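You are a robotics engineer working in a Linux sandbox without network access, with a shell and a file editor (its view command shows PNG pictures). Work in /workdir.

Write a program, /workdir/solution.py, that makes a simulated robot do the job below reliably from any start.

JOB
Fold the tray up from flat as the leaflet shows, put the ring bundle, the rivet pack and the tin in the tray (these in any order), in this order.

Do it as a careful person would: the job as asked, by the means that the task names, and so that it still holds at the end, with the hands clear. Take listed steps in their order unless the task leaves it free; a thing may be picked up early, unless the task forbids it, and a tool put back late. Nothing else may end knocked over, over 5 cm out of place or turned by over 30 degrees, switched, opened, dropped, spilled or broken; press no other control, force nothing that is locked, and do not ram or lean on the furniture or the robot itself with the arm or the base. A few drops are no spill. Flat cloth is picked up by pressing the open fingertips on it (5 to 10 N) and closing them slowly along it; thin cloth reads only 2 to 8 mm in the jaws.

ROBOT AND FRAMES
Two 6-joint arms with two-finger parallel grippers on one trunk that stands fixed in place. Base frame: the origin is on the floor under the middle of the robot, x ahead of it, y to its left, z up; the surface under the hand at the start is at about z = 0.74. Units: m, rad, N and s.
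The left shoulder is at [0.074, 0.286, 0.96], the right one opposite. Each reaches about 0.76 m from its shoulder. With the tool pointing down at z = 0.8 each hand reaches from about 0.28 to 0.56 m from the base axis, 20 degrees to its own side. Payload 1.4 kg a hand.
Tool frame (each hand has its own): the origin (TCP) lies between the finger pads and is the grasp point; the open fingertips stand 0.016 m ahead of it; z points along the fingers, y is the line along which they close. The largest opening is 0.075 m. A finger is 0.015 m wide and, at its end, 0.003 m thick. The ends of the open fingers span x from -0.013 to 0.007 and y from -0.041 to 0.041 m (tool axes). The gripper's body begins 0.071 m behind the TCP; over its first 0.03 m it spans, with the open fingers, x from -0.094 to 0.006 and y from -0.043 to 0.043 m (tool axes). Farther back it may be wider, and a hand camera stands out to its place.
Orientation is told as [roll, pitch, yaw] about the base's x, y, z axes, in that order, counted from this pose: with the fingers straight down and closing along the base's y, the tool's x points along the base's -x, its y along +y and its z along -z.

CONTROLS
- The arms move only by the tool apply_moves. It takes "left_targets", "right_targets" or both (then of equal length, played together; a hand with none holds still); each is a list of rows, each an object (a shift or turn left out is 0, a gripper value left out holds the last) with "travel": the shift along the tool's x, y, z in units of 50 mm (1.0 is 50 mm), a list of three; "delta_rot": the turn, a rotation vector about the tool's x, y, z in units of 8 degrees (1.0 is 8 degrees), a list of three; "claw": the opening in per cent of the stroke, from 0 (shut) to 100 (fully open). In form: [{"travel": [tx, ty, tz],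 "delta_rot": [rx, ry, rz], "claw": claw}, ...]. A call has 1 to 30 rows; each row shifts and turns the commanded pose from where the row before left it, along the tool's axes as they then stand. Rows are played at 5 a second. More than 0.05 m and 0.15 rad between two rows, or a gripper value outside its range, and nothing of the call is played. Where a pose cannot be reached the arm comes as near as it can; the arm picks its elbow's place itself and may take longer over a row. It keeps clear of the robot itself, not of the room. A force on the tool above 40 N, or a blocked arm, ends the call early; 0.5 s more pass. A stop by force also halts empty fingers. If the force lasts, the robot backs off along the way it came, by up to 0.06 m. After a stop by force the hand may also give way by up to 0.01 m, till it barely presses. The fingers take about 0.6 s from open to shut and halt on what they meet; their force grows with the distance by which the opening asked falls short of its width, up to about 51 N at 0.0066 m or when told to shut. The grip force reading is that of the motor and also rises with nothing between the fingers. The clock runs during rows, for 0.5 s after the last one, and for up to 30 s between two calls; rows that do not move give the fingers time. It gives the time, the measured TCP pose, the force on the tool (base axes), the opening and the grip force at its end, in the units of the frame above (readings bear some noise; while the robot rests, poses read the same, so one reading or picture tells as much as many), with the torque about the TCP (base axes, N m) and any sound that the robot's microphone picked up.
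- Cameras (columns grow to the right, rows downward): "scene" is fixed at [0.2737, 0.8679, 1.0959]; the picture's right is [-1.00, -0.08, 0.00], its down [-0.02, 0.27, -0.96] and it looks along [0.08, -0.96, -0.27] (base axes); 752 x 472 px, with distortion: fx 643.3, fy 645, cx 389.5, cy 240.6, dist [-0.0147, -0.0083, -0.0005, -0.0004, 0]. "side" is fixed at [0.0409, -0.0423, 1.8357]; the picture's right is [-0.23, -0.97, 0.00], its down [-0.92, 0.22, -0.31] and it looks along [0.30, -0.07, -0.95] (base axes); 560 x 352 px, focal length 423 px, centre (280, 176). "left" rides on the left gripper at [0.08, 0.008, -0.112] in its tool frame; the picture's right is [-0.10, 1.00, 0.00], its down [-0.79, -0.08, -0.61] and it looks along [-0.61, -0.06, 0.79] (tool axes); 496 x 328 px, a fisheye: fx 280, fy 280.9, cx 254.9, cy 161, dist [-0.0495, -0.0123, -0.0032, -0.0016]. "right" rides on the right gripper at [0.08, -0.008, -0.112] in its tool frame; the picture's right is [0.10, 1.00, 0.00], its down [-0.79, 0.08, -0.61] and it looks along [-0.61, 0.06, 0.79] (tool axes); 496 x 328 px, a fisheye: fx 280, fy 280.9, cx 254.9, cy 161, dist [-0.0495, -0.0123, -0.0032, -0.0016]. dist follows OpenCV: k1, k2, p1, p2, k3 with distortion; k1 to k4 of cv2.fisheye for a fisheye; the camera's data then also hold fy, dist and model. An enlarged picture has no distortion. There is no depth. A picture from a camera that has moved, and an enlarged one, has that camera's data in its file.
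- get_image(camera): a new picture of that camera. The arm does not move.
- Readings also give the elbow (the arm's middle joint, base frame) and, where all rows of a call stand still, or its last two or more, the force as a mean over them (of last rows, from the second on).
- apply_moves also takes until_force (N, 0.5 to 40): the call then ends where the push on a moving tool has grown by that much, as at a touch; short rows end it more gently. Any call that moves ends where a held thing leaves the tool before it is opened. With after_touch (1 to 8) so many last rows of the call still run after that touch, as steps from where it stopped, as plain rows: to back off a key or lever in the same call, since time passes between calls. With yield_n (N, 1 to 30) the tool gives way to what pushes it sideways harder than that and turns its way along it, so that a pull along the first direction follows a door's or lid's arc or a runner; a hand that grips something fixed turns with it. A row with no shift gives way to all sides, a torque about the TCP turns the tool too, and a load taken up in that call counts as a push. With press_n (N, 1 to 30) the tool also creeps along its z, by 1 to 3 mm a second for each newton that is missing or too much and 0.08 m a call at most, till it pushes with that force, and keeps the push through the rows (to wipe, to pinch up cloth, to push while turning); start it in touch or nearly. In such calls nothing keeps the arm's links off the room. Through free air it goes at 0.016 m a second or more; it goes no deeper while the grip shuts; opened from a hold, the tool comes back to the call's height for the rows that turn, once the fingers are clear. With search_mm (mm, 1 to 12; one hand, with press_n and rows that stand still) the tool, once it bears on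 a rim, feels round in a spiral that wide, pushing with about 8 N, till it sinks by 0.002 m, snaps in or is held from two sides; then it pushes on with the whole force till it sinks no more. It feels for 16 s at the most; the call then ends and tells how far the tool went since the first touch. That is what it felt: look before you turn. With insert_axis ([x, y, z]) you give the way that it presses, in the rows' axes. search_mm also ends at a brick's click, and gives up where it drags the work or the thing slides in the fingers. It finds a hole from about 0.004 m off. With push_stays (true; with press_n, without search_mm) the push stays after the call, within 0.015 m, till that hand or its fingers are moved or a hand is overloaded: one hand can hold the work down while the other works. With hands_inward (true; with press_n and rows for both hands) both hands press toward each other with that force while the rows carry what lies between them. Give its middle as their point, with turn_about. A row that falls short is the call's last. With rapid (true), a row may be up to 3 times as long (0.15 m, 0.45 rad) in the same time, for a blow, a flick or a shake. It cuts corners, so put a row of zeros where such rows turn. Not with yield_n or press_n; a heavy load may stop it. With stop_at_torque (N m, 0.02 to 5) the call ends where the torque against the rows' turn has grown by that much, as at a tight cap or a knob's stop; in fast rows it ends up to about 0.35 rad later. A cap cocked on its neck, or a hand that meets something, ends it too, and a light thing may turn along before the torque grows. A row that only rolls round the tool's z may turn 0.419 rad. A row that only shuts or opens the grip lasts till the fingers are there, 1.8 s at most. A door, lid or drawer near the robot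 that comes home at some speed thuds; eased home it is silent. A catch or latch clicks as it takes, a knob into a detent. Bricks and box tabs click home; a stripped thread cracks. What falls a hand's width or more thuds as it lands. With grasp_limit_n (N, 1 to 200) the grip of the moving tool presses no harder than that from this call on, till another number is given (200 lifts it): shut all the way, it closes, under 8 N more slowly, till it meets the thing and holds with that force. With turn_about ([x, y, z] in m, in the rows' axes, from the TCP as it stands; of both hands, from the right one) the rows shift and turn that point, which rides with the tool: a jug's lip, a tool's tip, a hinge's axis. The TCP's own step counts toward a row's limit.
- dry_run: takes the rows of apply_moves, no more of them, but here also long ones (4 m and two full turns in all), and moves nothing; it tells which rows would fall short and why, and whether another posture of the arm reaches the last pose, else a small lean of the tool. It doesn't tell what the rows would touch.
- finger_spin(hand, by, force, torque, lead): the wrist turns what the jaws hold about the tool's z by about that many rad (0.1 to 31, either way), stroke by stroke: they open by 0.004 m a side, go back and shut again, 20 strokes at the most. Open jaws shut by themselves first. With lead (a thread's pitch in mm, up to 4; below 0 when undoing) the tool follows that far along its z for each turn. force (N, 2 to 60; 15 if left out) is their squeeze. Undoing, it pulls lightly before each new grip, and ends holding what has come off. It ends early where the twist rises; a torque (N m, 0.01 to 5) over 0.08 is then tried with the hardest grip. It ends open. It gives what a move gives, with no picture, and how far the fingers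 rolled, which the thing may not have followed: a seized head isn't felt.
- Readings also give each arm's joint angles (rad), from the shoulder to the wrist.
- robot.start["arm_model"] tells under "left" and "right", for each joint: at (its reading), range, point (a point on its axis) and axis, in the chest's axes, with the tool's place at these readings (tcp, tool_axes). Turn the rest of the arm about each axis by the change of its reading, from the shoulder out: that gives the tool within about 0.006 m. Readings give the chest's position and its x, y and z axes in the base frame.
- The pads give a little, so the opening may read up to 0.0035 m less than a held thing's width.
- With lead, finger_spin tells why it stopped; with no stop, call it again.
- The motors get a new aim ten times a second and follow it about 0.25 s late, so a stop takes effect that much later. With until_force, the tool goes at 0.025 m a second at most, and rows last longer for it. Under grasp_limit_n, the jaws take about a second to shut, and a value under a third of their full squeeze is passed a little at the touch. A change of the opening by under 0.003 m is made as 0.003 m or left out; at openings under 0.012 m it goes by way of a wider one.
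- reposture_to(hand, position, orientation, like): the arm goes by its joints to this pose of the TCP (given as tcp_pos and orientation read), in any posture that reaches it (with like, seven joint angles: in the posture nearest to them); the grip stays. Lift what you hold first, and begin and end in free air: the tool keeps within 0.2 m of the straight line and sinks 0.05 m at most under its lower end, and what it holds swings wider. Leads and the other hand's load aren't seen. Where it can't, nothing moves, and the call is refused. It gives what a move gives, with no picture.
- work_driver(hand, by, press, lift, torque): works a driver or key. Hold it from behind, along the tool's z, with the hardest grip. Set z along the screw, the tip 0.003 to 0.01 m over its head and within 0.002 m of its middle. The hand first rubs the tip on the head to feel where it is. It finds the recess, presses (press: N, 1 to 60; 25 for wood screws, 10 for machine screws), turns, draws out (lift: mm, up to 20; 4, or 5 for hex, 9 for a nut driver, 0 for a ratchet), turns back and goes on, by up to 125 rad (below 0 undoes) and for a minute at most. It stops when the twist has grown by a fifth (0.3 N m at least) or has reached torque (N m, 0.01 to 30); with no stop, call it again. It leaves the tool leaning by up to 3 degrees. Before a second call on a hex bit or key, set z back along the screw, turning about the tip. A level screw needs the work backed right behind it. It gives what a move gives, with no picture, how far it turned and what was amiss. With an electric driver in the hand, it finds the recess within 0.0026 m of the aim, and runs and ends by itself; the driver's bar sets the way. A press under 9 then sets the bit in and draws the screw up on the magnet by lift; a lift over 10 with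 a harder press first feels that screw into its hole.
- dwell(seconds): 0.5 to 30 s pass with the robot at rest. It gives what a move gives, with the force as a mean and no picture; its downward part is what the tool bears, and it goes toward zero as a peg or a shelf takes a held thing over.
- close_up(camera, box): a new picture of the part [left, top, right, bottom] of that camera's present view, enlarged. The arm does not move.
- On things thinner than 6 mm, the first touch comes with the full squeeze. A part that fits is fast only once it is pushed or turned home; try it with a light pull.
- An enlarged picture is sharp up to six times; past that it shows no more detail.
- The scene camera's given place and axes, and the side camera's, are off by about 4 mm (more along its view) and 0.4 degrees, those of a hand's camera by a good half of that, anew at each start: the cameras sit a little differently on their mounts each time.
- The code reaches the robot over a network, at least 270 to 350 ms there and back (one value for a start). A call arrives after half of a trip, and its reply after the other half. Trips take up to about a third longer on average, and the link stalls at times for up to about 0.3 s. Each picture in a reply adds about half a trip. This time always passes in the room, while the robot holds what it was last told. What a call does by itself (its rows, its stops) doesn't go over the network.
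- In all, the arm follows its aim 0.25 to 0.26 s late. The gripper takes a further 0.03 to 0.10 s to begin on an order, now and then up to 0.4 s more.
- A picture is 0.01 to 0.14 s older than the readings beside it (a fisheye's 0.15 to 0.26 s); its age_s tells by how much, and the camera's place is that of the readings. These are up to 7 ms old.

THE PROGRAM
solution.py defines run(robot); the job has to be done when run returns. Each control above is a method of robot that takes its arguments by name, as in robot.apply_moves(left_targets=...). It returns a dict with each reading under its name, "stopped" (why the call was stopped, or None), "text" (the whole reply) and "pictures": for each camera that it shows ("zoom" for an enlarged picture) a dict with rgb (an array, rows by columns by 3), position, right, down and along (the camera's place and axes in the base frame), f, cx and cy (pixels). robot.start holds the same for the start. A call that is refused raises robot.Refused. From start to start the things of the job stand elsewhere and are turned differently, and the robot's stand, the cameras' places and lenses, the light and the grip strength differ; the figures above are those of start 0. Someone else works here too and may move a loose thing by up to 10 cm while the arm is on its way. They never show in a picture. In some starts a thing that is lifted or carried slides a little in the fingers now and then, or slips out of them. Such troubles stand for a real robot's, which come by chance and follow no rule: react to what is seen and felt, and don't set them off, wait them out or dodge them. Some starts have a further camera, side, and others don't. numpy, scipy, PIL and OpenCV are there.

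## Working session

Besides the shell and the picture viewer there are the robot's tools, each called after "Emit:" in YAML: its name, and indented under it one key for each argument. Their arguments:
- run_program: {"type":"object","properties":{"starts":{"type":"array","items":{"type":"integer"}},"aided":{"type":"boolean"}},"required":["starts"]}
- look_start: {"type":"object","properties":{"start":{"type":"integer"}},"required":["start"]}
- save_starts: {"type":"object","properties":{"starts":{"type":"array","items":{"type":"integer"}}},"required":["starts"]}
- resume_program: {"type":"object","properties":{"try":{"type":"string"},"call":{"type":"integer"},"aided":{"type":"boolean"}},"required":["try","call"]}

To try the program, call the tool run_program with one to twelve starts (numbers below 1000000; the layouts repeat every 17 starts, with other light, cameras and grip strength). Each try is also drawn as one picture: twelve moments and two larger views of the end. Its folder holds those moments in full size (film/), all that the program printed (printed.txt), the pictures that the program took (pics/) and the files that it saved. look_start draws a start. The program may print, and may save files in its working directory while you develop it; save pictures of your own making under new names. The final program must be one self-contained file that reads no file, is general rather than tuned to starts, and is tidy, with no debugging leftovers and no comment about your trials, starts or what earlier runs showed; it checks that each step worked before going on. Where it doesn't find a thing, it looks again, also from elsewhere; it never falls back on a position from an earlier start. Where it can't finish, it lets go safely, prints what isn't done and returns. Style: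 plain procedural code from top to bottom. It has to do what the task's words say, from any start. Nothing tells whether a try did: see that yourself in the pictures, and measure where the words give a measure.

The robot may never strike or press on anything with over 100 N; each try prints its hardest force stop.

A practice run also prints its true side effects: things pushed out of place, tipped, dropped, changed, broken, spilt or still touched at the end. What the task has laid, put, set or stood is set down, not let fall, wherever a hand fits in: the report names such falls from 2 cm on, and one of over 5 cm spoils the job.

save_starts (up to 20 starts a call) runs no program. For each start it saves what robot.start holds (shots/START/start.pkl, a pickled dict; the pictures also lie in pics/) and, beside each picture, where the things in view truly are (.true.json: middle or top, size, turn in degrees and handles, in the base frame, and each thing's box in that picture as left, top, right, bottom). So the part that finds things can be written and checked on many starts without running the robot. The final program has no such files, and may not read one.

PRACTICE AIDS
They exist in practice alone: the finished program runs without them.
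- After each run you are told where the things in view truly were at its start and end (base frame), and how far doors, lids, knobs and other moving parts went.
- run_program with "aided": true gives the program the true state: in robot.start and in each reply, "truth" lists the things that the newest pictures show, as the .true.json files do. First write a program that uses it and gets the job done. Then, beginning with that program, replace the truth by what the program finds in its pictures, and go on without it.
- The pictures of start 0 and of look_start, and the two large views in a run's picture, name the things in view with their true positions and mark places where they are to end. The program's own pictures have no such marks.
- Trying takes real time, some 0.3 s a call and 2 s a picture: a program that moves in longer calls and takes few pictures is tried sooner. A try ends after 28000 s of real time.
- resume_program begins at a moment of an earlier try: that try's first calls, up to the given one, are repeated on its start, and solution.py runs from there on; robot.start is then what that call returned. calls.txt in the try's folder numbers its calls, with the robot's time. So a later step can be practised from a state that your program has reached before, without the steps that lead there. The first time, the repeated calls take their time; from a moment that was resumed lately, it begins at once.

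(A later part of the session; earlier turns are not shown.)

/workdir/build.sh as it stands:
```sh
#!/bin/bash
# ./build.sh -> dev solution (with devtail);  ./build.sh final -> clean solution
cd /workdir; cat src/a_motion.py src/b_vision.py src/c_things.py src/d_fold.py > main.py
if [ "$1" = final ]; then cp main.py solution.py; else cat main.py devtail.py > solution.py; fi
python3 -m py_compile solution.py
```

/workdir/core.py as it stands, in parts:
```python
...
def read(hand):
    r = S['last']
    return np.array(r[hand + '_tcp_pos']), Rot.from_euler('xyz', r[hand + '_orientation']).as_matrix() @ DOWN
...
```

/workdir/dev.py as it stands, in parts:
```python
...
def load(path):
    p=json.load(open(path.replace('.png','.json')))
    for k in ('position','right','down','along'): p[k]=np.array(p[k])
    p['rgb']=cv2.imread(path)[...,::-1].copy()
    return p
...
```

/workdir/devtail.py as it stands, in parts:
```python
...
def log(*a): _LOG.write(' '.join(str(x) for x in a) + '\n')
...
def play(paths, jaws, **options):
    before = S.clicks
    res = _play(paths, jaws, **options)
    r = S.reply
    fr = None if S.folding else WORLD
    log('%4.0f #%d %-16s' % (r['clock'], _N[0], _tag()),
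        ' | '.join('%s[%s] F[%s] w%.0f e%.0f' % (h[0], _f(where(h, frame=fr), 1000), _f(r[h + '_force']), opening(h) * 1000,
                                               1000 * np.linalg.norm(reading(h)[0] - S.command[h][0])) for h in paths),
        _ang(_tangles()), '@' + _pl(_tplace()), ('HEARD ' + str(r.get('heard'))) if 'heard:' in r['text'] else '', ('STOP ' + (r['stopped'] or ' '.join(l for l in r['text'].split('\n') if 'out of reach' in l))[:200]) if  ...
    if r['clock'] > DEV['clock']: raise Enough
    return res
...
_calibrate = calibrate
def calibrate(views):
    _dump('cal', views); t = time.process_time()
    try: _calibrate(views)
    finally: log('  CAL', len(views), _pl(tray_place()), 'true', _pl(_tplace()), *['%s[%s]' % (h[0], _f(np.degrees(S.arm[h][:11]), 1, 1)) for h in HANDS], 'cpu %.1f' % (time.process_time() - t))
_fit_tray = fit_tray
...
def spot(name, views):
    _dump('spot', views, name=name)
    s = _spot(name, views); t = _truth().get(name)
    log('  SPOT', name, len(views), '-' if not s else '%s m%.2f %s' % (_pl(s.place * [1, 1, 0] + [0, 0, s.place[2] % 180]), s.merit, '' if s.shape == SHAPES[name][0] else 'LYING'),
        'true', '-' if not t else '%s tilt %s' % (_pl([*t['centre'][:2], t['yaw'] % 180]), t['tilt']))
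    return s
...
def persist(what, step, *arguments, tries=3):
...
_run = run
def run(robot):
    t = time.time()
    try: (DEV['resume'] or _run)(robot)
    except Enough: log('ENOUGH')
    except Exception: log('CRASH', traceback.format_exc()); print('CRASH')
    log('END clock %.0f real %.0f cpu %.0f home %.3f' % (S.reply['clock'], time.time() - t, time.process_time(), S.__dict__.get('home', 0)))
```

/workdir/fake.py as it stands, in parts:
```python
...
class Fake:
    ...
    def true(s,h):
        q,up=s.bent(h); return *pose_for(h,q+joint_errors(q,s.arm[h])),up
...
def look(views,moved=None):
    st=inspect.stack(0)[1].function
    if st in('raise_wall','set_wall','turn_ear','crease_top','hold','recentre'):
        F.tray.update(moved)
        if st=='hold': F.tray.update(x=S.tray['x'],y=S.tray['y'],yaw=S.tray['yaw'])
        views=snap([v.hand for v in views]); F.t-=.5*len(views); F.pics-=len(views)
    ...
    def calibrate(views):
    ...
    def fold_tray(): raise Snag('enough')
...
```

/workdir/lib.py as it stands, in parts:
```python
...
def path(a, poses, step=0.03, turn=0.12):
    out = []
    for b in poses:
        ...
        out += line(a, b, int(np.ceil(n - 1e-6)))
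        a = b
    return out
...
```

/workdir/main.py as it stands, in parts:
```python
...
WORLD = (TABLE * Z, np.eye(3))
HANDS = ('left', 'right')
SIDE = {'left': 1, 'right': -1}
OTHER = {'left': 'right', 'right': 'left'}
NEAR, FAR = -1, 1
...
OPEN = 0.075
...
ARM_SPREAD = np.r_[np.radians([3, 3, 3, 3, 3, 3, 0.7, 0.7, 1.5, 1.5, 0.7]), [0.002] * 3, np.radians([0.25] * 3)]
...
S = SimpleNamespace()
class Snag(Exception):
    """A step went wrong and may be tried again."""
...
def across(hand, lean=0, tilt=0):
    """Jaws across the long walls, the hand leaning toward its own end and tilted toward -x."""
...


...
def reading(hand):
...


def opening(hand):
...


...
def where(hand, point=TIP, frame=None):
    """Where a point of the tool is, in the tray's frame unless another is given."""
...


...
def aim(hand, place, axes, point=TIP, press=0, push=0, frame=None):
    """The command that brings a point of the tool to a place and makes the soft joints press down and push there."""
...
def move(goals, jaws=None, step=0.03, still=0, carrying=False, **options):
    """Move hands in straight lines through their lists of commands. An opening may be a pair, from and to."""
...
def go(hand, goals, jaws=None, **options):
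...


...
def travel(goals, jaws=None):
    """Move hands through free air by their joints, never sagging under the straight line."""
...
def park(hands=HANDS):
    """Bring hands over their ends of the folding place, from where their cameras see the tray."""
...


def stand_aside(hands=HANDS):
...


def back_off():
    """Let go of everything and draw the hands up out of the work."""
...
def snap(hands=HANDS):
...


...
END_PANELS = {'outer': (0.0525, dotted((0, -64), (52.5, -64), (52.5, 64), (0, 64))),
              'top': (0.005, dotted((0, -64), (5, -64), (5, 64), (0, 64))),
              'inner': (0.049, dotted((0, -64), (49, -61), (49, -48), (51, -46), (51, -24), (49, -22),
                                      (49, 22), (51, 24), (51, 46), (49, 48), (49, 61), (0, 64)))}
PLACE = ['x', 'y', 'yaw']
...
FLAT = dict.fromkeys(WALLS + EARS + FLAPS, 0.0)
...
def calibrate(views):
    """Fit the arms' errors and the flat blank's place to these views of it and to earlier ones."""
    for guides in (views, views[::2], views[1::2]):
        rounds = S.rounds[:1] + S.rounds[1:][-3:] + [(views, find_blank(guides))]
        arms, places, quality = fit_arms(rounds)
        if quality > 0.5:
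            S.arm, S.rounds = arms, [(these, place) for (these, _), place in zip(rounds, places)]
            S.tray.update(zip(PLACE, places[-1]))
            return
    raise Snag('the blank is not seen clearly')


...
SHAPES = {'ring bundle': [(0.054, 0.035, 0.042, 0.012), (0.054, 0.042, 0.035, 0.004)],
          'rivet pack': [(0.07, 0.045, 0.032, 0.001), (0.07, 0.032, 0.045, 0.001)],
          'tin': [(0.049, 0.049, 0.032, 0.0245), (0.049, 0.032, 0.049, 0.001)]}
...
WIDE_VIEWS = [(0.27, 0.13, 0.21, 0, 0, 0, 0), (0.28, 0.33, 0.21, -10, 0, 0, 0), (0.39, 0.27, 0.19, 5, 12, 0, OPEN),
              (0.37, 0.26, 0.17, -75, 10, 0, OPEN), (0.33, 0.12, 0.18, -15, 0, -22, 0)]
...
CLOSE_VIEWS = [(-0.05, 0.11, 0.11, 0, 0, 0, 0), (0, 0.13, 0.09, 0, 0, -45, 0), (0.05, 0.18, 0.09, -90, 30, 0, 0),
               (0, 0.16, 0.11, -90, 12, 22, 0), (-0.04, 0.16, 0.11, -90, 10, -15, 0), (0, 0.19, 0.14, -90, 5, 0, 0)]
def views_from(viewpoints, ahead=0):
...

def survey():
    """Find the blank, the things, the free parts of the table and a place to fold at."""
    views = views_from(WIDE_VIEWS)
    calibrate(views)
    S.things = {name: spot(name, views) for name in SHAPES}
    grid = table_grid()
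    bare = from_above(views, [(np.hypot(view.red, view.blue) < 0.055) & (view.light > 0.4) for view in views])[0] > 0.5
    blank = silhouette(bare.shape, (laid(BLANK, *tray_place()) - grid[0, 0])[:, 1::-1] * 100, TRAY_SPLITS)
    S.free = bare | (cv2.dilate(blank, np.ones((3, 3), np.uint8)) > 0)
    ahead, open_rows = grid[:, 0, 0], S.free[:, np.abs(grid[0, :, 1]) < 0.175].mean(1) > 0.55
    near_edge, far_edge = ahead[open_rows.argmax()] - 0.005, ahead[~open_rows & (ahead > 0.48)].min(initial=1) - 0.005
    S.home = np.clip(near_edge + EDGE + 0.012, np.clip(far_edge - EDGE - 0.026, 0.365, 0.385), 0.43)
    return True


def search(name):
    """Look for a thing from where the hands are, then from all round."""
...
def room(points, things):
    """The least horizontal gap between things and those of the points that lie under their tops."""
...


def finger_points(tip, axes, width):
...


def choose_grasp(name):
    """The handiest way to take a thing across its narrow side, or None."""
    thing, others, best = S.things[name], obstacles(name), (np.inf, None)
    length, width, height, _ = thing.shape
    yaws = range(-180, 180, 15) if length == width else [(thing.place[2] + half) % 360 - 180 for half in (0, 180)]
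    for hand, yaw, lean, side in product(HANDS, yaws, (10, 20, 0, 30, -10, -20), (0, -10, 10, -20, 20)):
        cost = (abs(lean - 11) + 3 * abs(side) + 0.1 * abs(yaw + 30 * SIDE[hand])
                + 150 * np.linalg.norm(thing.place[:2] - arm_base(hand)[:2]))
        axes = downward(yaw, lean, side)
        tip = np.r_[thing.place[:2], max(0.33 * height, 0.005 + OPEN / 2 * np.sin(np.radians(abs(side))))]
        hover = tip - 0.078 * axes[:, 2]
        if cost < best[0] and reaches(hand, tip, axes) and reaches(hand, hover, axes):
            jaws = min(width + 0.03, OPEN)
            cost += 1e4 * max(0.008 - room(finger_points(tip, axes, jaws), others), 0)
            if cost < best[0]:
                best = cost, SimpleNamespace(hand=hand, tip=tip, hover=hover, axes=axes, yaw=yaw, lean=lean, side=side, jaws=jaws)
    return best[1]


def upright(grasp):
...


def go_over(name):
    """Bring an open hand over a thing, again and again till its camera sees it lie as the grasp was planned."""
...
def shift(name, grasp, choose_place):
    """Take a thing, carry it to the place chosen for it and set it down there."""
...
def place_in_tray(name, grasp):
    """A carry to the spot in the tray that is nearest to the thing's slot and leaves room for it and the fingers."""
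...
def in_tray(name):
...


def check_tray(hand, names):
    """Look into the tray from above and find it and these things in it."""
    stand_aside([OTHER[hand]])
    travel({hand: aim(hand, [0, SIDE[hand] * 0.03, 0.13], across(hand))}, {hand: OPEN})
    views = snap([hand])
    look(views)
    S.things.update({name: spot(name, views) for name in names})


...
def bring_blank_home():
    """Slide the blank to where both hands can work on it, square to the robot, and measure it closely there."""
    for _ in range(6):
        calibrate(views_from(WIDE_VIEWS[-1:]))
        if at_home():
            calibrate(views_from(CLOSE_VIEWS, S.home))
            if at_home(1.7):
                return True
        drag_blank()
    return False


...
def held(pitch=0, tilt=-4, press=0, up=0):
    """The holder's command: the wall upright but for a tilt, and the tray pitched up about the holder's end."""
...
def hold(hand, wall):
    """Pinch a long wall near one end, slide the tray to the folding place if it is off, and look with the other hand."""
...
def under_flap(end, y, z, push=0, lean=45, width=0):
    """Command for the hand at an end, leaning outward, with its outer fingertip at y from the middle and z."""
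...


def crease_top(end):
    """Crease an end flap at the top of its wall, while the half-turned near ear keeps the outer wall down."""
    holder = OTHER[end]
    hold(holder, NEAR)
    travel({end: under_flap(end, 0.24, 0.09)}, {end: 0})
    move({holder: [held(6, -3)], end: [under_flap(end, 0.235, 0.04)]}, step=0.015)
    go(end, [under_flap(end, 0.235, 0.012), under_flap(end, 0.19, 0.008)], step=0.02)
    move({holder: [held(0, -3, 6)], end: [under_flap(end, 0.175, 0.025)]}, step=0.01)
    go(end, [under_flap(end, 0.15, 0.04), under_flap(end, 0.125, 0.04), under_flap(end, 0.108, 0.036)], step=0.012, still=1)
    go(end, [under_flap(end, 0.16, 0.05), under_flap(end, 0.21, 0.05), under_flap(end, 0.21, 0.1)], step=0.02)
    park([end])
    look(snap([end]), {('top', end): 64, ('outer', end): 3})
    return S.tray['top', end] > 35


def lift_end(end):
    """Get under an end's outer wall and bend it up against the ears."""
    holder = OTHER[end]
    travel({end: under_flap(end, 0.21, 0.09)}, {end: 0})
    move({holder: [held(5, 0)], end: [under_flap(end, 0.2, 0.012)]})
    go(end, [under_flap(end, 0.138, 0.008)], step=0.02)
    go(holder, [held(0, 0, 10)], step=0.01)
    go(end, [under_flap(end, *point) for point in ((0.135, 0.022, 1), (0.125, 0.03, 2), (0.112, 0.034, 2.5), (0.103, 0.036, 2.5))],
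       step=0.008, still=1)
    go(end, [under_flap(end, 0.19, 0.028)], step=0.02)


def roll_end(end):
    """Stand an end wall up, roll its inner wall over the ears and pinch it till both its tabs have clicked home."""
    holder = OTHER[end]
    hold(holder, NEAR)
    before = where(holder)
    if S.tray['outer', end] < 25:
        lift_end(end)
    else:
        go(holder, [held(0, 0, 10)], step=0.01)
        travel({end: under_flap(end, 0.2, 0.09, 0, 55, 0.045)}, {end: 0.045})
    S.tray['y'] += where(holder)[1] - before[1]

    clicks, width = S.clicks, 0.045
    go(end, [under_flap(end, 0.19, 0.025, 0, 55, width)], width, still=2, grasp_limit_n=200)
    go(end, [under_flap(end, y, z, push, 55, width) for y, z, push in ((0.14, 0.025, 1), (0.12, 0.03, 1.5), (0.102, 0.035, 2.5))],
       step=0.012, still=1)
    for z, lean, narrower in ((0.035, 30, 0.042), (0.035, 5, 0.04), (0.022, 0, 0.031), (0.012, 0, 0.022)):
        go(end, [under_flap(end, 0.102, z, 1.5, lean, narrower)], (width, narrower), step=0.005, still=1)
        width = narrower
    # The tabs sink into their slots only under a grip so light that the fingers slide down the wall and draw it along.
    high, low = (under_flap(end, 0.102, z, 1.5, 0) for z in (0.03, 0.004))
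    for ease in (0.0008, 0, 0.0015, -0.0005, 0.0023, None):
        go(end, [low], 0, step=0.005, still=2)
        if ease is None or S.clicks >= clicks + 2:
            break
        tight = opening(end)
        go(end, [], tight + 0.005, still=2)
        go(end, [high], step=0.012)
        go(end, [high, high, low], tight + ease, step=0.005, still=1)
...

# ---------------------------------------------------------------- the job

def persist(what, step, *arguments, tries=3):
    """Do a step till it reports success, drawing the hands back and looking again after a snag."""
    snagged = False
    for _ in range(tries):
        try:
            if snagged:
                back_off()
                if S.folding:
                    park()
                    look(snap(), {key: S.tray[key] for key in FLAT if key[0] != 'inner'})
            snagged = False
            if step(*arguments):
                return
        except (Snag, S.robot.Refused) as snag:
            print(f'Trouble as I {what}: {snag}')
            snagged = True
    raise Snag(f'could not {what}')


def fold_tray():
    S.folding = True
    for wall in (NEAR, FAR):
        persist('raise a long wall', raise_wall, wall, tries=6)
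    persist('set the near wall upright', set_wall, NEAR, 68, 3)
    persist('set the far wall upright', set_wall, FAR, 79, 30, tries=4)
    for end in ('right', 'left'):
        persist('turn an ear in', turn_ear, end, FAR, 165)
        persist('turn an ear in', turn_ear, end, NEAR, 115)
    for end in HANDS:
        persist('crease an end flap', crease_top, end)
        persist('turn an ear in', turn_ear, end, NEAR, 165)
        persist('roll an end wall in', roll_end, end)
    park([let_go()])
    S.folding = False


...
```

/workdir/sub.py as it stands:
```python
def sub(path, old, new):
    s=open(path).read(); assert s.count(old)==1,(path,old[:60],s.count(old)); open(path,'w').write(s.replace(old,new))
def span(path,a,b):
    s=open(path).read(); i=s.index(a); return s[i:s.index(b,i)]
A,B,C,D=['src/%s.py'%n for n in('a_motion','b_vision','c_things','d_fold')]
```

```bash
cd /workdir; cat > t13.py <<'E'
import json,pickle,numpy as np
for l in range(17):
    o=[]
    for s in [l]+[s for s in range(200,260) if s%17==l][:2]:
        T={t['name']:t for c in ('scene','left','right','side') for t in (json.load(open(f'shots/{s}/pics/000_{c}.true.json'))['things'] if __import__('os').path.exists(f'shots/{s}/pics/000_{c}.true.json') else [])}
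        st=pickle.load(open(f'shots/{s}/start.pkl','rb'))
        o.append('%d tray %s tin %s chest %s L%s'%(s,np.round(T['tray']['centre'],3),np.round(T['tin']['centre'][:2],3),np.round(st['chest position'],3),np.round(st['left_tcp_pos'],2)))
    print(' | '.join(o[:2]))
E
python3 t13.py
```

```text
0 tray [ 0.313 -0.029  0.741] tin [ 0.258 -0.441] chest [0.   0.   0.96] L[0.27 0.04 0.95] | 204 tray [ 0.313 -0.029  0.741] tin [ 0.258 -0.441] chest [ 0.   -0.    0.96] L[0.27 0.02 0.95]
1 tray [0.395 0.091 0.741] tin [ 0.522 -0.186] chest [-0.   -0.    0.96] L[0.29 0.16 0.98] | 205 tray [0.395 0.091 0.741] tin [ 0.522 -0.186] chest [ 0.   -0.    0.96] L[0.36 0.16 0.95]
2 tray [0.419 0.021 0.741] tin [ 0.56  -0.231] chest [-0.   -0.    0.96] L[0.26 0.08 0.99] | 206 tray [0.419 0.021 0.741] tin [ 0.56  -0.231] chest [-0.   -0.    0.96] L[0.31 0.12 0.95]
3 tray [ 0.405 -0.076  0.741] tin [ 0.333 -0.338] chest [0.   0.   0.96] L[0.27 0.03 0.95] | 207 tray [ 0.405 -0.076  0.741] tin [ 0.333 -0.338] chest [0.   0.   0.96] L[0.27 0.05 0.95]
4 tray [ 0.308 -0.041  0.741] tin [ 0.445 -0.281] chest [ 0.   -0.    0.96] L[0.26 0.07 0.97] | 208 tray [ 0.308 -0.041  0.741] tin [ 0.445 -0.281] chest [-0.    0.    0.96] L[0.27 0.05 0.95]
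5 tray [0.311 0.003 0.741] tin [ 0.37  -0.338] chest [-0.    0.    0.96] L[0.26 0.08 1.  ] | 209 tray [0.311 0.003 0.741] tin [ 0.37  -0.338] chest [-0.   -0.    0.96] L[0.26 0.08 1.01]
6 tray [0.487 0.17  0.741] tin [ 0.365 -0.28 ] chest [-0.   -0.    0.96] L[0.34 0.24 0.95] | 210 tray [0.487 0.17  0.741] tin [ 0.365 -0.28 ] chest [0.   0.   0.96] L[0.35 0.18 0.95]
7 tray [0.434 0.055 0.741] tin [ 0.341 -0.244] chest [-0.    0.    0.96] L[0.34 0.19 0.95] | 211 tray [0.434 0.055 0.741] tin [ 0.341 -0.244] chest [-0.    0.    0.96] L[0.32 0.11 0.95]
8 tray [ 0.48  -0.013  0.741] tin [ 0.631 -0.267] chest [ 0.   -0.    0.96] L[0.31 0.13 0.95] | 212 tray [ 0.48  -0.013  0.741] tin [ 0.631 -0.267] chest [0.   0.   0.96] L[0.32 0.09 0.95]
9 tray [0.387 0.049 0.741] tin [ 0.339 -0.24 ] chest [-0.   -0.    0.96] L[0.35 0.19 0.95] | 213 tray [0.387 0.049 0.741] tin [ 0.339 -0.24 ] chest [0.   0.   0.96] L[0.26 0.1  1.01]
10 tray [0.42  0.131 0.741] tin [ 0.261 -0.232] chest [-0.   -0.    0.96] L[0.28 0.18 1.01] | 214 tray [0.42  0.131 0.741] tin [ 0.261 -0.232] chest [-0.    0.    0.96] L[0.33 0.22 0.98]
11 tray [0.363 0.011 0.741] tin [ 0.318 -0.252] chest [ 0.   -0.    0.96] L[0.32 0.09 0.95] | 215 tray [0.363 0.011 0.741] tin [ 0.318 -0.252] chest [ 0.   -0.    0.96] L[0.27 0.07 1.  ]
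12 tray [0.388 0.101 0.741] tin [ 0.531 -0.059] chest [-0.    0.    0.96] L[0.33 0.22 0.95] | 216 tray [0.388 0.101 0.741] tin [ 0.531 -0.059] chest [-0.   -0.    0.96] L[0.37 0.21 0.95]
13 tray [0.44  0.003 0.741] tin [ 0.34  -0.293] chest [-0.   -0.    0.96] L[0.3  0.14 1.  ] | 200 tray [0.44  0.003 0.741] tin [ 0.34  -0.293] chest [-0.    0.    0.96] L[0.26 0.07 1.01]
14 tray [0.437 0.049 0.741] tin [ 0.303 -0.169] chest [0.   0.   0.96] L[0.35 0.18 0.95] | 201 tray [0.437 0.049 0.741] tin [ 0.303 -0.169] chest [-0.   -0.    0.96] L[0.35 0.18 0.95]
15 tray [ 0.317 -0.12   0.741] tin [ 0.305 -0.348] chest [ 0.   -0.    0.96] L[0.27 0.03 0.95] | 202 tray [ 0.317 -0.12   0.741] tin [ 0.306 -0.348] chest [-0.    0.    0.96] L[0.27 0.   0.95]
16 tray [0.442 0.181 0.741] tin [ 0.478 -0.117] chest [0.   0.   0.96] L[0.29 0.17 1.02] | 203 tray [0.442 0.181 0.741] tin [ 0.478 -0.117] chest [-0.    0.    0.96] L[0.32 0.23 0.95]
```

```bash
cd /workdir; cat > an2.py <<'E'
import re,glob,sys
for d in sorted(glob.glob('runs/%s_start*'%sys.argv[1]),key=lambda s:int(s.split('start')[1])):
    out=[]; step=None
    for l in open(d+'/log.txt'):
        if l.startswith('=='): step=l
        if l.startswith('  LOOK') and 'hold' not in l:
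            seen,true=l.split('TRUE'); q=re.search(r' q ([\d.]+)',l)[1]
            g=lambda k,s:(re.search(k+r'=(-?\d+)',s) or [0,'-'])[1]
            a=step.split('(')[1].split(')')[0].replace("'",'').split(', ')
            w=lambda x:'n' if x.startswith('-') else 'f'
            if 'wall' in step: k='W'+w(a[0])
            elif 'turn_ear' in step: k='E'+w(a[1])+a[0][0].upper()
            elif 'crease' in step: k='T'+a[0][0].upper()
            else: continue
            out.append('%s %s/%s'%(k,g(k,seen),g(k,true)))
    qs=[float(x) for x in re.findall(r'LOOK \S+ q ([\d.]+)',open(d+'/log.txt').read())]
    print('%-9s'%d[9:],' '.join(out),'qmin',min(qs))
E
python3 an2.py 055
```

```text
start0    Wn 62/62 Wf 63/63 Wn 83/84 Wf 83/- EfR 89/89 EnR 62/64 EfL 89/91 EnL 62/63 TL 66/62 EnL 89/90 TR 43/66 EnR 89/90 qmin 0.78
start2    Wn 62/62 Wf 61/61 Wn 84/85 Wf 85/87 EfR 89/90 EnR 62/65 EfL 89/92 EnL 62/65 TL 70/66 EnL 89/90 TR 65/66 EnR 89/91 qmin 0.78
start3    Wn 62/62 Wf 62/- Wn 84/84 Wf 84/84 EfR 89/91 EnR 62/66 EfL 89/89 EnL 62/66 TL 70/66 EnL 89/92 TR 50/68 EnR 89/91 qmin 0.76
start4    Wn 62/62 Wf 65/- Wn 83/83 Wf 86/- EfR 89/91 EnR 62/67 EfL 89/90 EnL 62/65 TL 67/63 EnL 89/90 TR 42/67 EnR 89/91 qmin 0.78
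start5    Wn 62/61 Wf 62/- Wn 82/82 Wf 85/- EfR 89/88 EnR 62/63 EfL 89/90 EnL 62/64 TL 64/59 EnL 89/89 TR 41/65 EnR 89/90 qmin 0.81
start7    Wn 63/63 Wf 61/- Wn 84/85 Wf 83/- EfR 89/92 EnR 62/65 EfL 89/91 EnL 62/66 TL 65/64 EnL 89/91 TR 68/68 EnR 89/90 qmin 0.82
start8    Wn 63/62 Wf 62/- Wn 85/88 Wf 85/86 EfR 89/90 EnR 62/66 EfL 89/92 EnL 62/65 TL 71/69 EnL 89/90 TR 45/66 EnR 89/92 qmin 0.71
start9    Wn 63/63 Wf 62/63 Wn 83/- Wf 84/84 EfR 89/91 EnR 62/67 EfL 89/90 EnL 62/65 TL 69/65 EnL 89/90 TR 65/66 EnR 89/90 qmin 0.76
start11   Wn 62/62 Wf 62/- Wn 84/84 Wf 81/- EfR 89/91 EnR 62/65 EfL 89/90 EnL 62/64 TL 66/62 EnL 89/89 TR 47/66 EnR 89/91 qmin 0.76
start12   Wn 63/62 Wf 63/- Wn 84/84 Wf 83/- EfR 89/91 EnR 62/63 EfL 89/91 EnL 62/64 TL 69/66 EnL 89/89 TR 65/66 EnR 89/90 qmin 0.76
start13   Wn 63/62 Wf 62/- Wn 82/82 Wf 84/85 EfR 89/90 EnR 62/65 EfL 89/91 EnL 62/66 TL 71/67 EnL 89/90 TR 49/62 EnR 89/90 qmin 0.79
start15   Wn 62/62 Wf 63/63 Wn 84/86 Wf 86/87 EfR 89/89 EnR 62/64 EfL 89/91 EnL 62/65 TL 72/67 EnL 89/89 TR 65/66 EnR 89/90 qmin 0.75
```

```bash
cd /workdir; for k in 0 4 5 8 11 2; do grep -A12 "== crease_top ('right'" runs/055_start$k/log.txt >/dev/null; awk "/== crease_top \('right'/{f=1} /== put_in/{f=0} f&&/LOOK/" runs/055_start$k/log.txt | sed 's/EnL=[0-9]* //g; s/Ef[LR]=[0-9]* //g' | cut -c1-200; echo; done
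```

```text
  LOOK hold:1194 q 0.93 386 -9 -0.4 Wn=85 Wf=87 EnR=62 OL=90 TL=90 IL=90  TRUE 384 -5 -1.0 Wn=89 Wf=87 EnR=64 OL=90 TL=88 IL=91
  LOOK crease_top:1250 q 0.90 387 -5 -0.3 Wn=85 Wf=87 EnR=62 OL=90 TL=90 IL=90 OR=15 TR=43  TRUE 385 -2 -1.0 Wn=86 Wf=87 EnR=64 OL=89 TL=88 IL=91 TR=66 IR=2
  LOOK turn_ear:1230 q 0.92 388 -5 -0.5 Wn=85 Wf=87 EnR=89 OL=90 TL=90 IL=90 OR=15 TR=43  TRUE 385 -3 -1.0 Wn=86 Wf=87 EnR=90 OL=89 TL=88 IL=91 TR=66 IR=2
  LOOK roll_end:1295 q 1.00 389 -4 -0.2 Wn=87 Wf=88 EnR=89 OL=90 TL=90 IL=90 OR=90 TR=90 IR=90  TRUE 385 0 0.0 Wn=89 Wf=89 EnR=90 OL=90 TL=88 IL=91 OR=90 TR=89 IR=92

  LOOK hold:1194 q 0.94 383 -11 3.3 Wn=86 Wf=87 EnR=62 OL=90 TL=90 IL=90  TRUE 397 -9 2.0 Wn=90 Wf=87 EnR=67 OL=90 TL=88 IL=91
  LOOK crease_top:1250 q 0.93 383 -6 2.5 Wn=87 Wf=87 EnR=62 OL=90 TL=90 IL=90 OR=15 TR=42  TRUE 396 -5 2.0 Wn=87 Wf=87 EnR=67 OL=90 TL=88 IL=91 TR=67
  LOOK turn_ear:1230 q 0.93 383 -5 2.6 Wn=87 Wf=87 EnR=89 OL=90 TL=90 IL=90 OR=15 TR=42  TRUE 396 -5 2.0 Wn=87 Wf=87 EnR=91 OL=90 TL=88 IL=91 TR=67
  LOOK roll_end:1295 q 1.00 384 -4 3.2 Wn=88 Wf=88 EnR=89 OL=90 TL=90 IL=90 OR=90 TR=90 IR=90  TRUE 396 -3 3.0 Wn=90 Wf=89 EnR=90 OL=90 TL=88 IL=91 OR=90 TR=89 IR=90

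  LOOK hold:1194 q 0.93 378 -5 -0.8 Wn=87 Wf=88 EnR=62 OL=90 TL=90 IL=90  TRUE 369 -5 -1.0 Wn=89 Wf=87 EnR=63 OL=90 TL=89 IL=91
  LOOK crease_top:1250 q 0.95 378 -1 -0.4 Wn=87 Wf=87 EnR=62 OL=90 TL=90 IL=90 OR=15 TR=41  TRUE 369 -2 -1.0 Wn=87 Wf=87 EnR=63 OL=90 TL=89 IL=91 TR=65 IR=3
  LOOK turn_ear:1230 q 0.94 378 -1 -0.8 Wn=87 Wf=86 EnR=89 OL=90 TL=90 IL=90 OR=15 TR=42  TRUE 369 -2 -1.0 Wn=87 Wf=87 EnR=90 OL=90 TL=89 IL=91 TR=65 IR=3
  LOOK roll_end:1295 q 1.00 380 -1 -1.0 Wn=88 Wf=88 EnR=89 OL=90 TL=90 IL=90 OR=90 TR=90 IR=90  TRUE 370 -1 -1.0 Wn=90 Wf=89 OL=90 TL=89 IL=90 OR=90 TR=88 IR=91

  LOOK hold:1194 q 0.94 413 -7 -1.5 Wn=87 Wf=88 EnR=62 OL=90 TL=90 IL=90  TRUE 427 -11 -3.0 Wn=89 Wf=87 EnR=65 OL=90 TL=89 IL=92
  LOOK crease_top:1250 q 0.92 414 -2 -0.7 Wn=87 Wf=87 EnR=62 OL=90 TL=90 IL=90 OR=12 TR=45  TRUE 428 -7 -2.0 Wn=87 Wf=87 EnR=66 OL=90 TL=89 IL=92 TR=66 IR=2
  LOOK turn_ear:1230 q 0.93 413 -2 -1.0 Wn=87 Wf=87 EnR=89 OL=90 TL=90 IL=90 OR=13 TR=45  TRUE 427 -7 -2.0 Wn=87 Wf=87 EnR=92 OL=90 TL=88 IL=92 TR=66 IR=2
  LOOK roll_end:1295 q 1.00 415 -2 -1.0 Wn=88 Wf=88 EnR=89 OL=90 TL=90 IL=90 OR=90 TR=90 IR=90  TRUE 428 -5 -2.0 Wn=90 Wf=89 EnR=90 OL=90 TL=88 IL=92 OR=90 TR=88 IR=91

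  LOOK hold:1194 q 0.94 392 -7 2.4 Wn=86 Wf=86 EnR=62 OL=90 TL=90 IL=90  TRUE 395 -14 1.0 Wn=89 Wf=87 EnR=65 OL=90 TL=87 IL=93
  LOOK crease_top:1250 q 0.95 392 -2 2.2 Wn=87 Wf=87 EnR=62 OL=90 TL=90 IL=90 OR=12 TR=47  TRUE 395 -10 2.0 Wn=87 Wf=87 EnR=65 OL=90 TL=87 IL=93 TR=66
  LOOK turn_ear:1230 q 0.95 391 -2 2.1 Wn=87 Wf=87 EnR=89 OL=90 TL=90 IL=90 OR=12 TR=47  TRUE 395 -10 1.0 Wn=87 Wf=87 EnR=91 OL=90 TL=87 IL=93 TR=66
  LOOK roll_end:1295 q 1.00 393 -1 2.8 Wn=88 Wf=88 EnR=89 OL=90 TL=90 IL=90 OR=90 TR=90 IR=90  TRUE 395 -7 2.0 Wn=90 Wf=89 EnR=90 OL=90 TL=87 IL=93 OR=90 TR=88 IR=91

  LOOK hold:1194 q 0.94 388 -4 -0.9 Wn=87 Wf=88 EnR=62 OL=90 TL=90 IL=90  TRUE 387 -3 -1.0 Wn=89 Wf=87 EnR=64 OL=90 TL=89 IL=91
  LOOK crease_top:1250 q 0.96 390 1 -0.3 Wn=87 Wf=87 EnR=62 OL=90 TL=90 IL=90 OR=3 TR=65  TRUE 388 1 -1.0 Wn=87 Wf=87 EnR=65 OL=90 TL=89 IL=91 TR=66
  LOOK turn_ear:1230 q 0.98 390 0 -0.6 Wn=88 Wf=87 EnR=89 OL=90 TL=90 IL=90 OR=3 TR=65  TRUE 388 1 -1.0 Wn=87 Wf=87 EnR=91 OL=90 TL=89 IL=91 TR=66
  LOOK roll_end:1295 q 1.00 390 5 0.1 Wn=88 Wf=88 EnR=89 OL=90 TL=90 IL=90 OR=90 TR=90 IR=90  TRUE 388 5 0.0 Wn=90 Wf=89 EnR=90 OL=90 TL=89 IL=91 OR=90 TR=88 IR=91
```

```bash
cd /workdir; python3 - <<'E'
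from sub import *
# --- vision: calibrate reports success
sub(B,'''    """Fit the arms' errors and the flat blank's place to these views of it and to earlier ones."""''',
      '''    """Fit the arms' errors and the flat blank's place to these views of it and to earlier ones, if they agree."""''')
sub(B,'''            S.tray.update(zip(PLACE, places[-1]))
            return
    raise Snag('the blank is not seen clearly')
''','''            S.tray.update(zip(PLACE, places[-1]))
            return True
    return False
''')
sub(C,'''def survey():
    """Find the blank, the things, the free parts of the table and a place to fold at."""
    views = views_from(WIDE_VIEWS)
    calibrate(views)
''','''def measure_blank(viewpoints, ahead=0):
    """Find the flat blank from these viewpoints, or else from farther out or nearer in. Returns the views."""
    for farther in (0, 0.025, -0.01):
        views = views_from(viewpoints, ahead + farther)
        if calibrate(views):
            return views
    raise Snag('the blank is not seen clearly')


def survey():
    """Find the blank, the things, the free parts of the table and a place to fold at."""
    views = measure_blank(WIDE_VIEWS)
''')
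sub(D,"        calibrate(views_from(WIDE_VIEWS[-1:]))\n","        measure_blank(WIDE_VIEWS[-1:])\n")
sub(D,"            calibrate(views_from(CLOSE_VIEWS, S.home))\n","            measure_blank(CLOSE_VIEWS, S.home)\n")
# --- grasp keeps its clearance
sub(C,'''            cost += 1e4 * max(0.008 - room(finger_points(tip, axes, jaws), others), 0)
            if cost < best[0]:
                best = cost, SimpleNamespace(hand=hand, tip=tip, hover=hover, axes=axes, yaw=yaw, lean=lean, side=side, jaws=jaws)
''','''            gap = room(finger_points(tip, axes, jaws), others)
            cost += 1e4 * max(0.008 - gap, 0)
            if cost < best[0]:
                best = cost, SimpleNamespace(hand=hand, tip=tip, hover=hover, axes=axes, yaw=yaw, lean=lean, side=side,
                                             jaws=jaws, gap=gap)
''')
s=open(C).read(); i=s.index('def check_tray(')
open(C,'w').write(s[:i]+'''def check_tray(hand, name):
    """Look into the tray from above for the tray itself, for this thing and for those that were in it before."""
    names = [other for other in SHAPES if other == name or in_tray(other)]
    stand_aside([OTHER[hand]])
    travel({hand: aim(hand, [0, SIDE[hand] * 0.03, 0.13], across(hand))}, {hand: OPEN})
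    views = snap([hand])
    look(views)
    S.things.update({other: spot(other, views) for other in names})


def put_in(name):
    """Put a thing in the tray. One that is awkward to reach is first brought nearer; one that has fallen into the
    tray is set down anew where the fingers have room."""
    if not S.things[name]:
        check_tray('right', name)
    grasp = go_over(name)
    if not in_tray(name) and not upright(grasp):
        shift(name, grasp, place_aside)
        grasp = go_over(name)
    if not in_tray(name) or upright(grasp) and grasp.gap > 0.005 and place_in_tray(name, grasp):
        shift(name, grasp, place_in_tray)
    check_tray(grasp.hand, name)
    return in_tray(name)
''')
# --- ends
sub(D,"    return S.tray['top', end] > 35","    return S.tray['top', end] > 25")
sub(D,span(D,'def lift_end(end):','# ---------------------------------------------------------------- the job'),'''def lift_end(end):
    """Get under an end's outer wall and bend it up against the ears."""
    holder = OTHER[end]
    before = where(holder)
    travel({end: under_flap(end, 0.21, 0.09)}, {end: 0})
    move({holder: [held(5, 0)], end: [under_flap(end, 0.2, 0.012)]})
    go(end, [under_flap(end, 0.138, 0.008)], step=0.02)
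    go(holder, [held(0, 0, 10)], step=0.01)
    go(end, [under_flap(end, *point) for point in ((0.135, 0.022, 1), (0.125, 0.03, 2), (0.112, 0.034, 2.5), (0.103, 0.036, 2.5))],
       step=0.008, still=1)
    go(end, [under_flap(end, 0.19, 0.028)], step=0.02)
    S.tray['y'] += where(holder)[1] - before[1]


def roll_inner_wall(end):
    """With one finger behind the outer wall, roll the inner wall over the ears with the other and pinch the two."""
    width = 0.045
    go(end, [under_flap(end, 0.19, 0.025, 0, 55, width)], width, still=2, grasp_limit_n=200)
    go(end, [under_flap(end, y, z, push, 55, width) for y, z, push in ((0.14, 0.025, 1), (0.12, 0.03, 1.5), (0.102, 0.035, 2.5))],
       step=0.012, still=1)
    for z, lean, narrower in ((0.035, 30, 0.042), (0.035, 5, 0.04), (0.022, 0, 0.031), (0.012, 0, 0.022)):
        go(end, [under_flap(end, 0.102, z, 1.5, lean, narrower)], (width, narrower), step=0.005, still=1)
        width = narrower
    go(end, [under_flap(end, 0.102, 0.004, 1.5, 0)], 0, step=0.005, still=2)


def seat_tabs(end):
    """Stroke down a pinched end wall till its two tabs click: they sink only under a grip so light that it slides."""
    high, low = (under_flap(end, 0.102, z, 1.5, 0) for z in (0.03, 0.004))
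    tight = opening(end)
    for ease in (0.0008, 0, 0.0015, -0.0005, 0.0023):
        go(end, [], tight + 0.005, still=3)
        if S.clicks >= 2:
            return
        go(end, [high], step=0.012)
        go(end, [high, high, low], tight + ease, step=0.005, still=1)
        go(end, [], 0, still=2)


def close_end(end):
    """Stand an end wall up, roll its inner wall in and lock it."""
    hold(OTHER[end], NEAR)
    lift_end(end)
    roll_inner_wall(end)
    seat_tabs(end)
    go(end, [under_flap(end, 0.102, 0.012, 0, 0, 0.005)], 0.04, still=3)
    go(end, [under_flap(end, 0.102, 0.09, 0, 0, 0.005)])
    park([end])
    locked = S.clicks >= 2
    look(snap([end]), {(panel, end): 90 if locked else 60 for panel in END_PANELS})
    return locked and S.tray['outer', end] > 70


''')
sub(D,"        persist('roll an end wall in', roll_end, end)\n","        S.clicks = 0\n        persist('close an end', close_end, end, tries=4)\n")
sub(D,"    S.folding = False\n","    S.stage = 'folded'\n")
sub(D,"    S.folding = True\n","    S.stage = 'folding'\n")
sub(D,"                if S.folding:\n","                if S.stage == 'folding':\n")
s=open(D).read(); i=s.index('def run(robot):')
open(D,'w').write(s[:i]+'''def run(robot):
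    S.__dict__.update(robot=robot, reply=robot.start, chest=np.array(robot.start['chest position']), clicks=0, adrift=set(),
                      arm={hand: np.zeros(len(ARM_SPREAD)) for hand in HANDS}, tip_rise=dict.fromkeys(HANDS, 0.0),
                      casts={hand: [] for hand in HANDS}, rounds=[], tray={**FLAT, 'x': 0, 'y': 0, 'yaw': 0},
                      things=dict.fromkeys(SHAPES), holding=None, stage='flat')
    S.command = {hand: reading(hand) for hand in HANDS}
    try:
        persist('find the blank', survey)
        for name in SHAPES:
            persist(f'set the {name} aside', clear_away, name, tries=5)
        persist('bring the blank to the folding place', bring_blank_home)
        fold_tray()
        # The second round is for a thing that a later look into the tray has missed.
        for name in 2 * list(SHAPES):
            if not in_tray(name):
                persist(f'put the {name} in the tray', put_in, name, tries=6)
    except (Snag, robot.Refused) as snag:
        print(f'Stopped: {snag}.')
    try:
        back_off()
        stand_aside()
    except (Snag, robot.Refused) as snag:
        print(f'The hands could not be drawn right back: {snag}')
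    undone = ['fold the tray'] * (S.stage != 'folded')
    undone += [f'put the {name} in the tray' for name in SHAPES if S.stage != 'folded' or not in_tray(name)]
    print(f'Not done: {"; ".join(undone)}.' if undone else 'The tray is folded and the three things are in it.')
''')
sub('devtail.py',"fr = None if S.folding else WORLD","fr = None if S.stage == 'folding' else WORLD")
sub('devtail.py',"    try: _calibrate(views)\n","    try: return _calibrate(views) or log('!! CAL FAILED')\n")
E
echo "DEV.update(clock=1300, tries=4)" > devcfg.py; ./build.sh; cat fake.py
```

```text
import sys,pickle,json,time,inspect,collections
exec(open('main.py').read())
from scipy.spatial.distance import cdist
np.set_printoptions(precision=3,suppress=True,linewidth=200)
EDGES={0:.19,4:.14,5:.14,15:.14,8:.29,6:.24,13:.24,14:.24,7:.24,16:.24}
def handpts(w):
    g=gripper_parts(w); cam=np.array([(0.08+a,b,-0.112+c) for a in(-.03,.025) for b in(-.025,.025) for c in(-.025,.025)])
    body=np.array(list(product(np.linspace(-.094,.006,5),np.linspace(-.045,.045,4),(-.071,-.1))))
    tube=np.array([(-.044+.035*np.cos(a),.035*np.sin(a),z) for a in np.linspace(0,6.28,9)[:-1] for z in(-.13,-.16,-.2)])
    return np.vstack([g[0][::2],g[1][::2],body,cam,tube])
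class Fake:
    class Refused(Exception): pass
    def __init__(s,k,seed=0):
        st=pickle.load(open(f'shots/{k}/start.pkl','rb')); s.pic=st['pictures']; s.start={a:b for a,b in st.items() if a!='pictures'}
        T={t['name']:t for c in ('scene','left','right') for t in json.load(open(f'shots/{k}/pics/000_{c}.true.json'))['things']}
        s.tray=dict(FLAT,x=T['tray']['centre'][0],y=T['tray']['centre'][1],yaw=T['tray']['yaw']%180-90)
        s.things={n:SimpleNamespace(place=np.r_[T[n]['centre'][:2],T[n]['yaw']],shape=SHAPES[n][0],z=0) for n in SHAPES}
        S.chest=np.array([0,0,.96]); S.reply=st; s.cmd={h:reading(h) for h in HANDS}; s.w=dict.fromkeys(HANDS,OPEN)
        s.mount={h:((s.pic[h]['position']-s.cmd[h][0])@s.cmd[h][1],s.cmd[h][1].T@np.column_stack([s.pic[h][a] for a in('right','down','along')])) for h in HANDS}
        rg=np.random.default_rng(k+seed); s.arm={h:rg.normal(size=17)*ARM_SPREAD*.8 for h in HANDS}; s.edge=EDGES.get(k,.19)
        s.t=0; s.held={}; s.stat=collections.defaultdict(lambda:[9,9,9,9]); s.limit=200; s.heard=None; s.pics=0; s.bad=set(); s.drag=None
    def bent(s,h):
        q=joints_for(h,s.cmd[h]); tz=lambda q:(lambda p,R:(p+R@TIP)[2])(*pose_for(h,q+joint_errors(q,s.arm[h])))
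        up=TABLE+.002-tz(q)
        if up>0:
            for _ in range(2):
                J=np.array([tz(q+1e-5*e)-tz(q) for e in np.eye(6)])/1e-5; d=J/JOINT_STIFFNESS; q=q+d*(TABLE+.002-tz(q))/(J@d)
        return q,max(up,0)
    def true(s,h):
        q,up=s.bent(h); return *pose_for(h,q+joint_errors(q,s.arm[h])),up
    def reply(s):
        r={'stopped':None,'text':'','clock':s.t}
        for h in HANDS:
            p,R=pose_for(h,s.bent(h)[0]); r[h+'_tcp_pos']=p; r[h+'_orientation']=Rotation.from_matrix(R@DOWN).as_euler('xyz'); r[h+'_grip_width']=s.w[h]
        if s.heard: r['heard']=s.heard; s.heard=None
        return r
    def dwell(s,seconds): s.t+=seconds; return s.reply()
    def apply_moves(s,grasp_limit_n=None,**tg):
        st=[f for f in inspect.stack(0) if f.function not in('apply_moves','play','move','go','travel','settle','wrap')][0]; tag=f'{st.function}:{st.lineno}'
        s.limit=grasp_limit_n or s.limit; n=len(next(iter(tg.values()))); assert 1<=n<=30,n; s.t+=n*.2+.9
        for i in range(n):
            for k,rows in tg.items():
                h=k[:-8]; r=rows[i]; p,R=s.cmd[h]; assert len(rows)==n
                assert np.linalg.norm(r['travel'])<=1 and np.linalg.norm(r['delta_rot'])*np.radians(8)<=.15,(tag,r)
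                s.cmd[h]=p+R@np.array(r['travel'])*.05,R@Rotation.from_rotvec(np.radians(r['delta_rot'])*8).as_matrix()
                q=joints_for(h,s.cmd[h]); s.stat[tag][0]=min(s.stat[tag][0],(q-JOINT_LOW).min(),(JOINT_HIGH-q).min())
                s.stat[tag][3]=min(s.stat[tag][3],body_gap(h,s.cmd[h])); p,R,up=s.true(h); tip=p+R@TIP
                if 'claw' in r:
                    s.w[h]=r['claw']*.00075
                    if r['claw']==0 and s.limit==9 and tip[2]<.76: s.w[h]=.065
                    if r['claw']>0: 
                        if h in s.held: s.held.pop(h)[0].z=0
                    elif s.limit==GRIP_FORCE:
                        for t in s.things.values():
                            if np.linalg.norm(t.place[:2]-tip[:2])<.012 and tip[2]<.77: s.w[h]=t.shape[1]; s.held[h]=(t,t.place[2]-np.degrees(np.arctan2(R[1,1],R[0,1])),tip[2])
                if h in s.held:
                    t,d,z=s.held[h]; t.place=np.r_[tip[:2],d+np.degrees(np.arctan2(R[1,1],R[0,1]))]; t.z=tip[2]-z
            P={h:s.true(h) for h in HANDS}; pts={h:P[h][0]+handpts(s.w[h])@P[h][1].T for h in HANDS}
            s.stat[tag][1]=min(s.stat[tag][1],cdist(*pts.values()).min())
            for nme,t in s.things.items():
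                if np.min([np.linalg.norm((P[h][0])[:2]-t.place[:2]) for h in HANDS])>.02: s.stat[tag][2]=min(s.stat[tag][2],room(np.vstack(list(pts.values())),[t]))
            tips=np.array([(P[h][0]+P[h][1]@TIP)[:2] for h in HANDS])
            if st.function=='drag_blank' and min(P[h][2] for h in HANDS)>.003:
                if s.drag is not None:
                    a=lambda v:np.degrees(np.arctan2(*(v[0]-v[1])[::-1])); d=a(tips)-a(s.drag)
                    s.tray['x'],s.tray['y']=tips.mean(0)+turn(Z,d)[:2,:2]@([s.tray['x'],s.tray['y']]-s.drag.mean(0)); s.tray['yaw']+=d
                s.drag=tips
            else: s.drag=None
        if st.function=='roll_end' and n==5 and s.w[h]<.004 and s.w[h]>0: s.heard='click, click'; s.tray.update({(p,h):90 for p in END_PANELS}); s.tray.update({w:90 for w in WALLS})
        return s.reply()
    def get_image(s,camera):
        h=camera; s.t+=.5; s.pics+=1; r=s.reply(); pic=dict(s.pic[h]); p=r[h+'_tcp_pos']; R=s.cmd[h][1]; A=R@s.mount[h][1]
        pic.update(position=p+R@s.mount[h][0],right=A[:,0],down=A[:,1],along=A[:,2])
        v=SimpleNamespace(hand=h,joints=joints_for(h,(p,R)),mount=s.mount[h],lens=np.r_[np.array(pic['dist'])[::-1],1],focal=np.array([pic['f'],pic['fy']]),middle=np.array([pic['cx'],pic['cy']]))
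        cam=camera_pose(v,s.arm[h]); im=np.full((328,496,3),(25,35,30),np.uint8); sz=im.shape[:2]
        for x0,y0 in product(np.arange(s.edge,.9,.1),np.arange(-.5,.9,.1)):
            q=np.array([(x0+a,y0+b,TABLE) for a in(0,.05,.102) for b in(0,.05,.102)])
            if ((q-cam[0])@cam[1])[:,2].min()>0.01: im[silhouette(sz,project(v,q,cam))>0]=(190,198,200)
        im[silhouette(sz,project(v,laid(np.vstack(tray_panels(s.tray)),*[s.tray[k] for k in PLACE]),cam),TRAY_SPLITS)>0]=(168,143,110)
        for (n,t),c in zip(s.things.items(),((25,25,25),(40,75,55),(150,55,52))):
            q=laid(body_points(t.shape),*t.place)+t.z*Z
            if ((q-cam[0])@cam[1])[:,2].min()>0.01: im[silhouette(sz,project(v,q,cam))>0]=c
        for part in gripper_parts(s.w[h]): im[silhouette(sz,to_pixels(v,(part-v.mount[0])@v.mount[1]))>0]=45
        pic['rgb']=im; r['pictures']={h:pic}; return r
_look=look
def look(views,moved=None):
    st=inspect.stack(0)[1].function
    if st in('raise_wall','set_wall','turn_ear','crease_top','hold','recentre'):
        F.tray.update(moved)
        if st=='hold': F.tray.update(x=S.tray['x'],y=S.tray['y'],yaw=S.tray['yaw'])
        views=snap([v.hand for v in views]); F.t-=.5*len(views); F.pics-=len(views)
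    t=time.process_time(); _look(views,moved); E.append([abs(S.tray[k]-F.tray[k])*(1000 if k in 'xy' else 1) for k in PLACE]+[max([abs(S.tray[k]-F.tray[k]) for k in moved or PLACE]),time.process_time()-t])
import os
if os.environ.get('V'):
    _cal=calibrate
    def calibrate(views):
        t=time.process_time(); _cal(views); print('cal',len(views),np.round(tray_place(),3),'true',np.round([F.tray[k] for k in PLACE],3),'cpu %.1f'%(time.process_time()-t),flush=True)
    def fold_tray(): raise Snag('enough')
for k in map(int,sys.argv[1:]):
    F=Fake(k); E=[]; t0=time.process_time(); run(F)
    print(k,'sim %.0f cpu %.0f pics %d home %.3f'%(F.t,time.process_time()-t0,F.pics,S.home),'look err',np.round(np.max(E,0),1) if E else '',[np.round((t.place[:2]-[F.tray['x'],F.tray['y']])*1000).tolist() for t in F.things.values()])
    for tag,v in F.stat.items():
        if v[0]<.03 or v[1]<.022 or v[2]<.004 or v[3]<.008: print('    ',tag,np.round(v,3))
```

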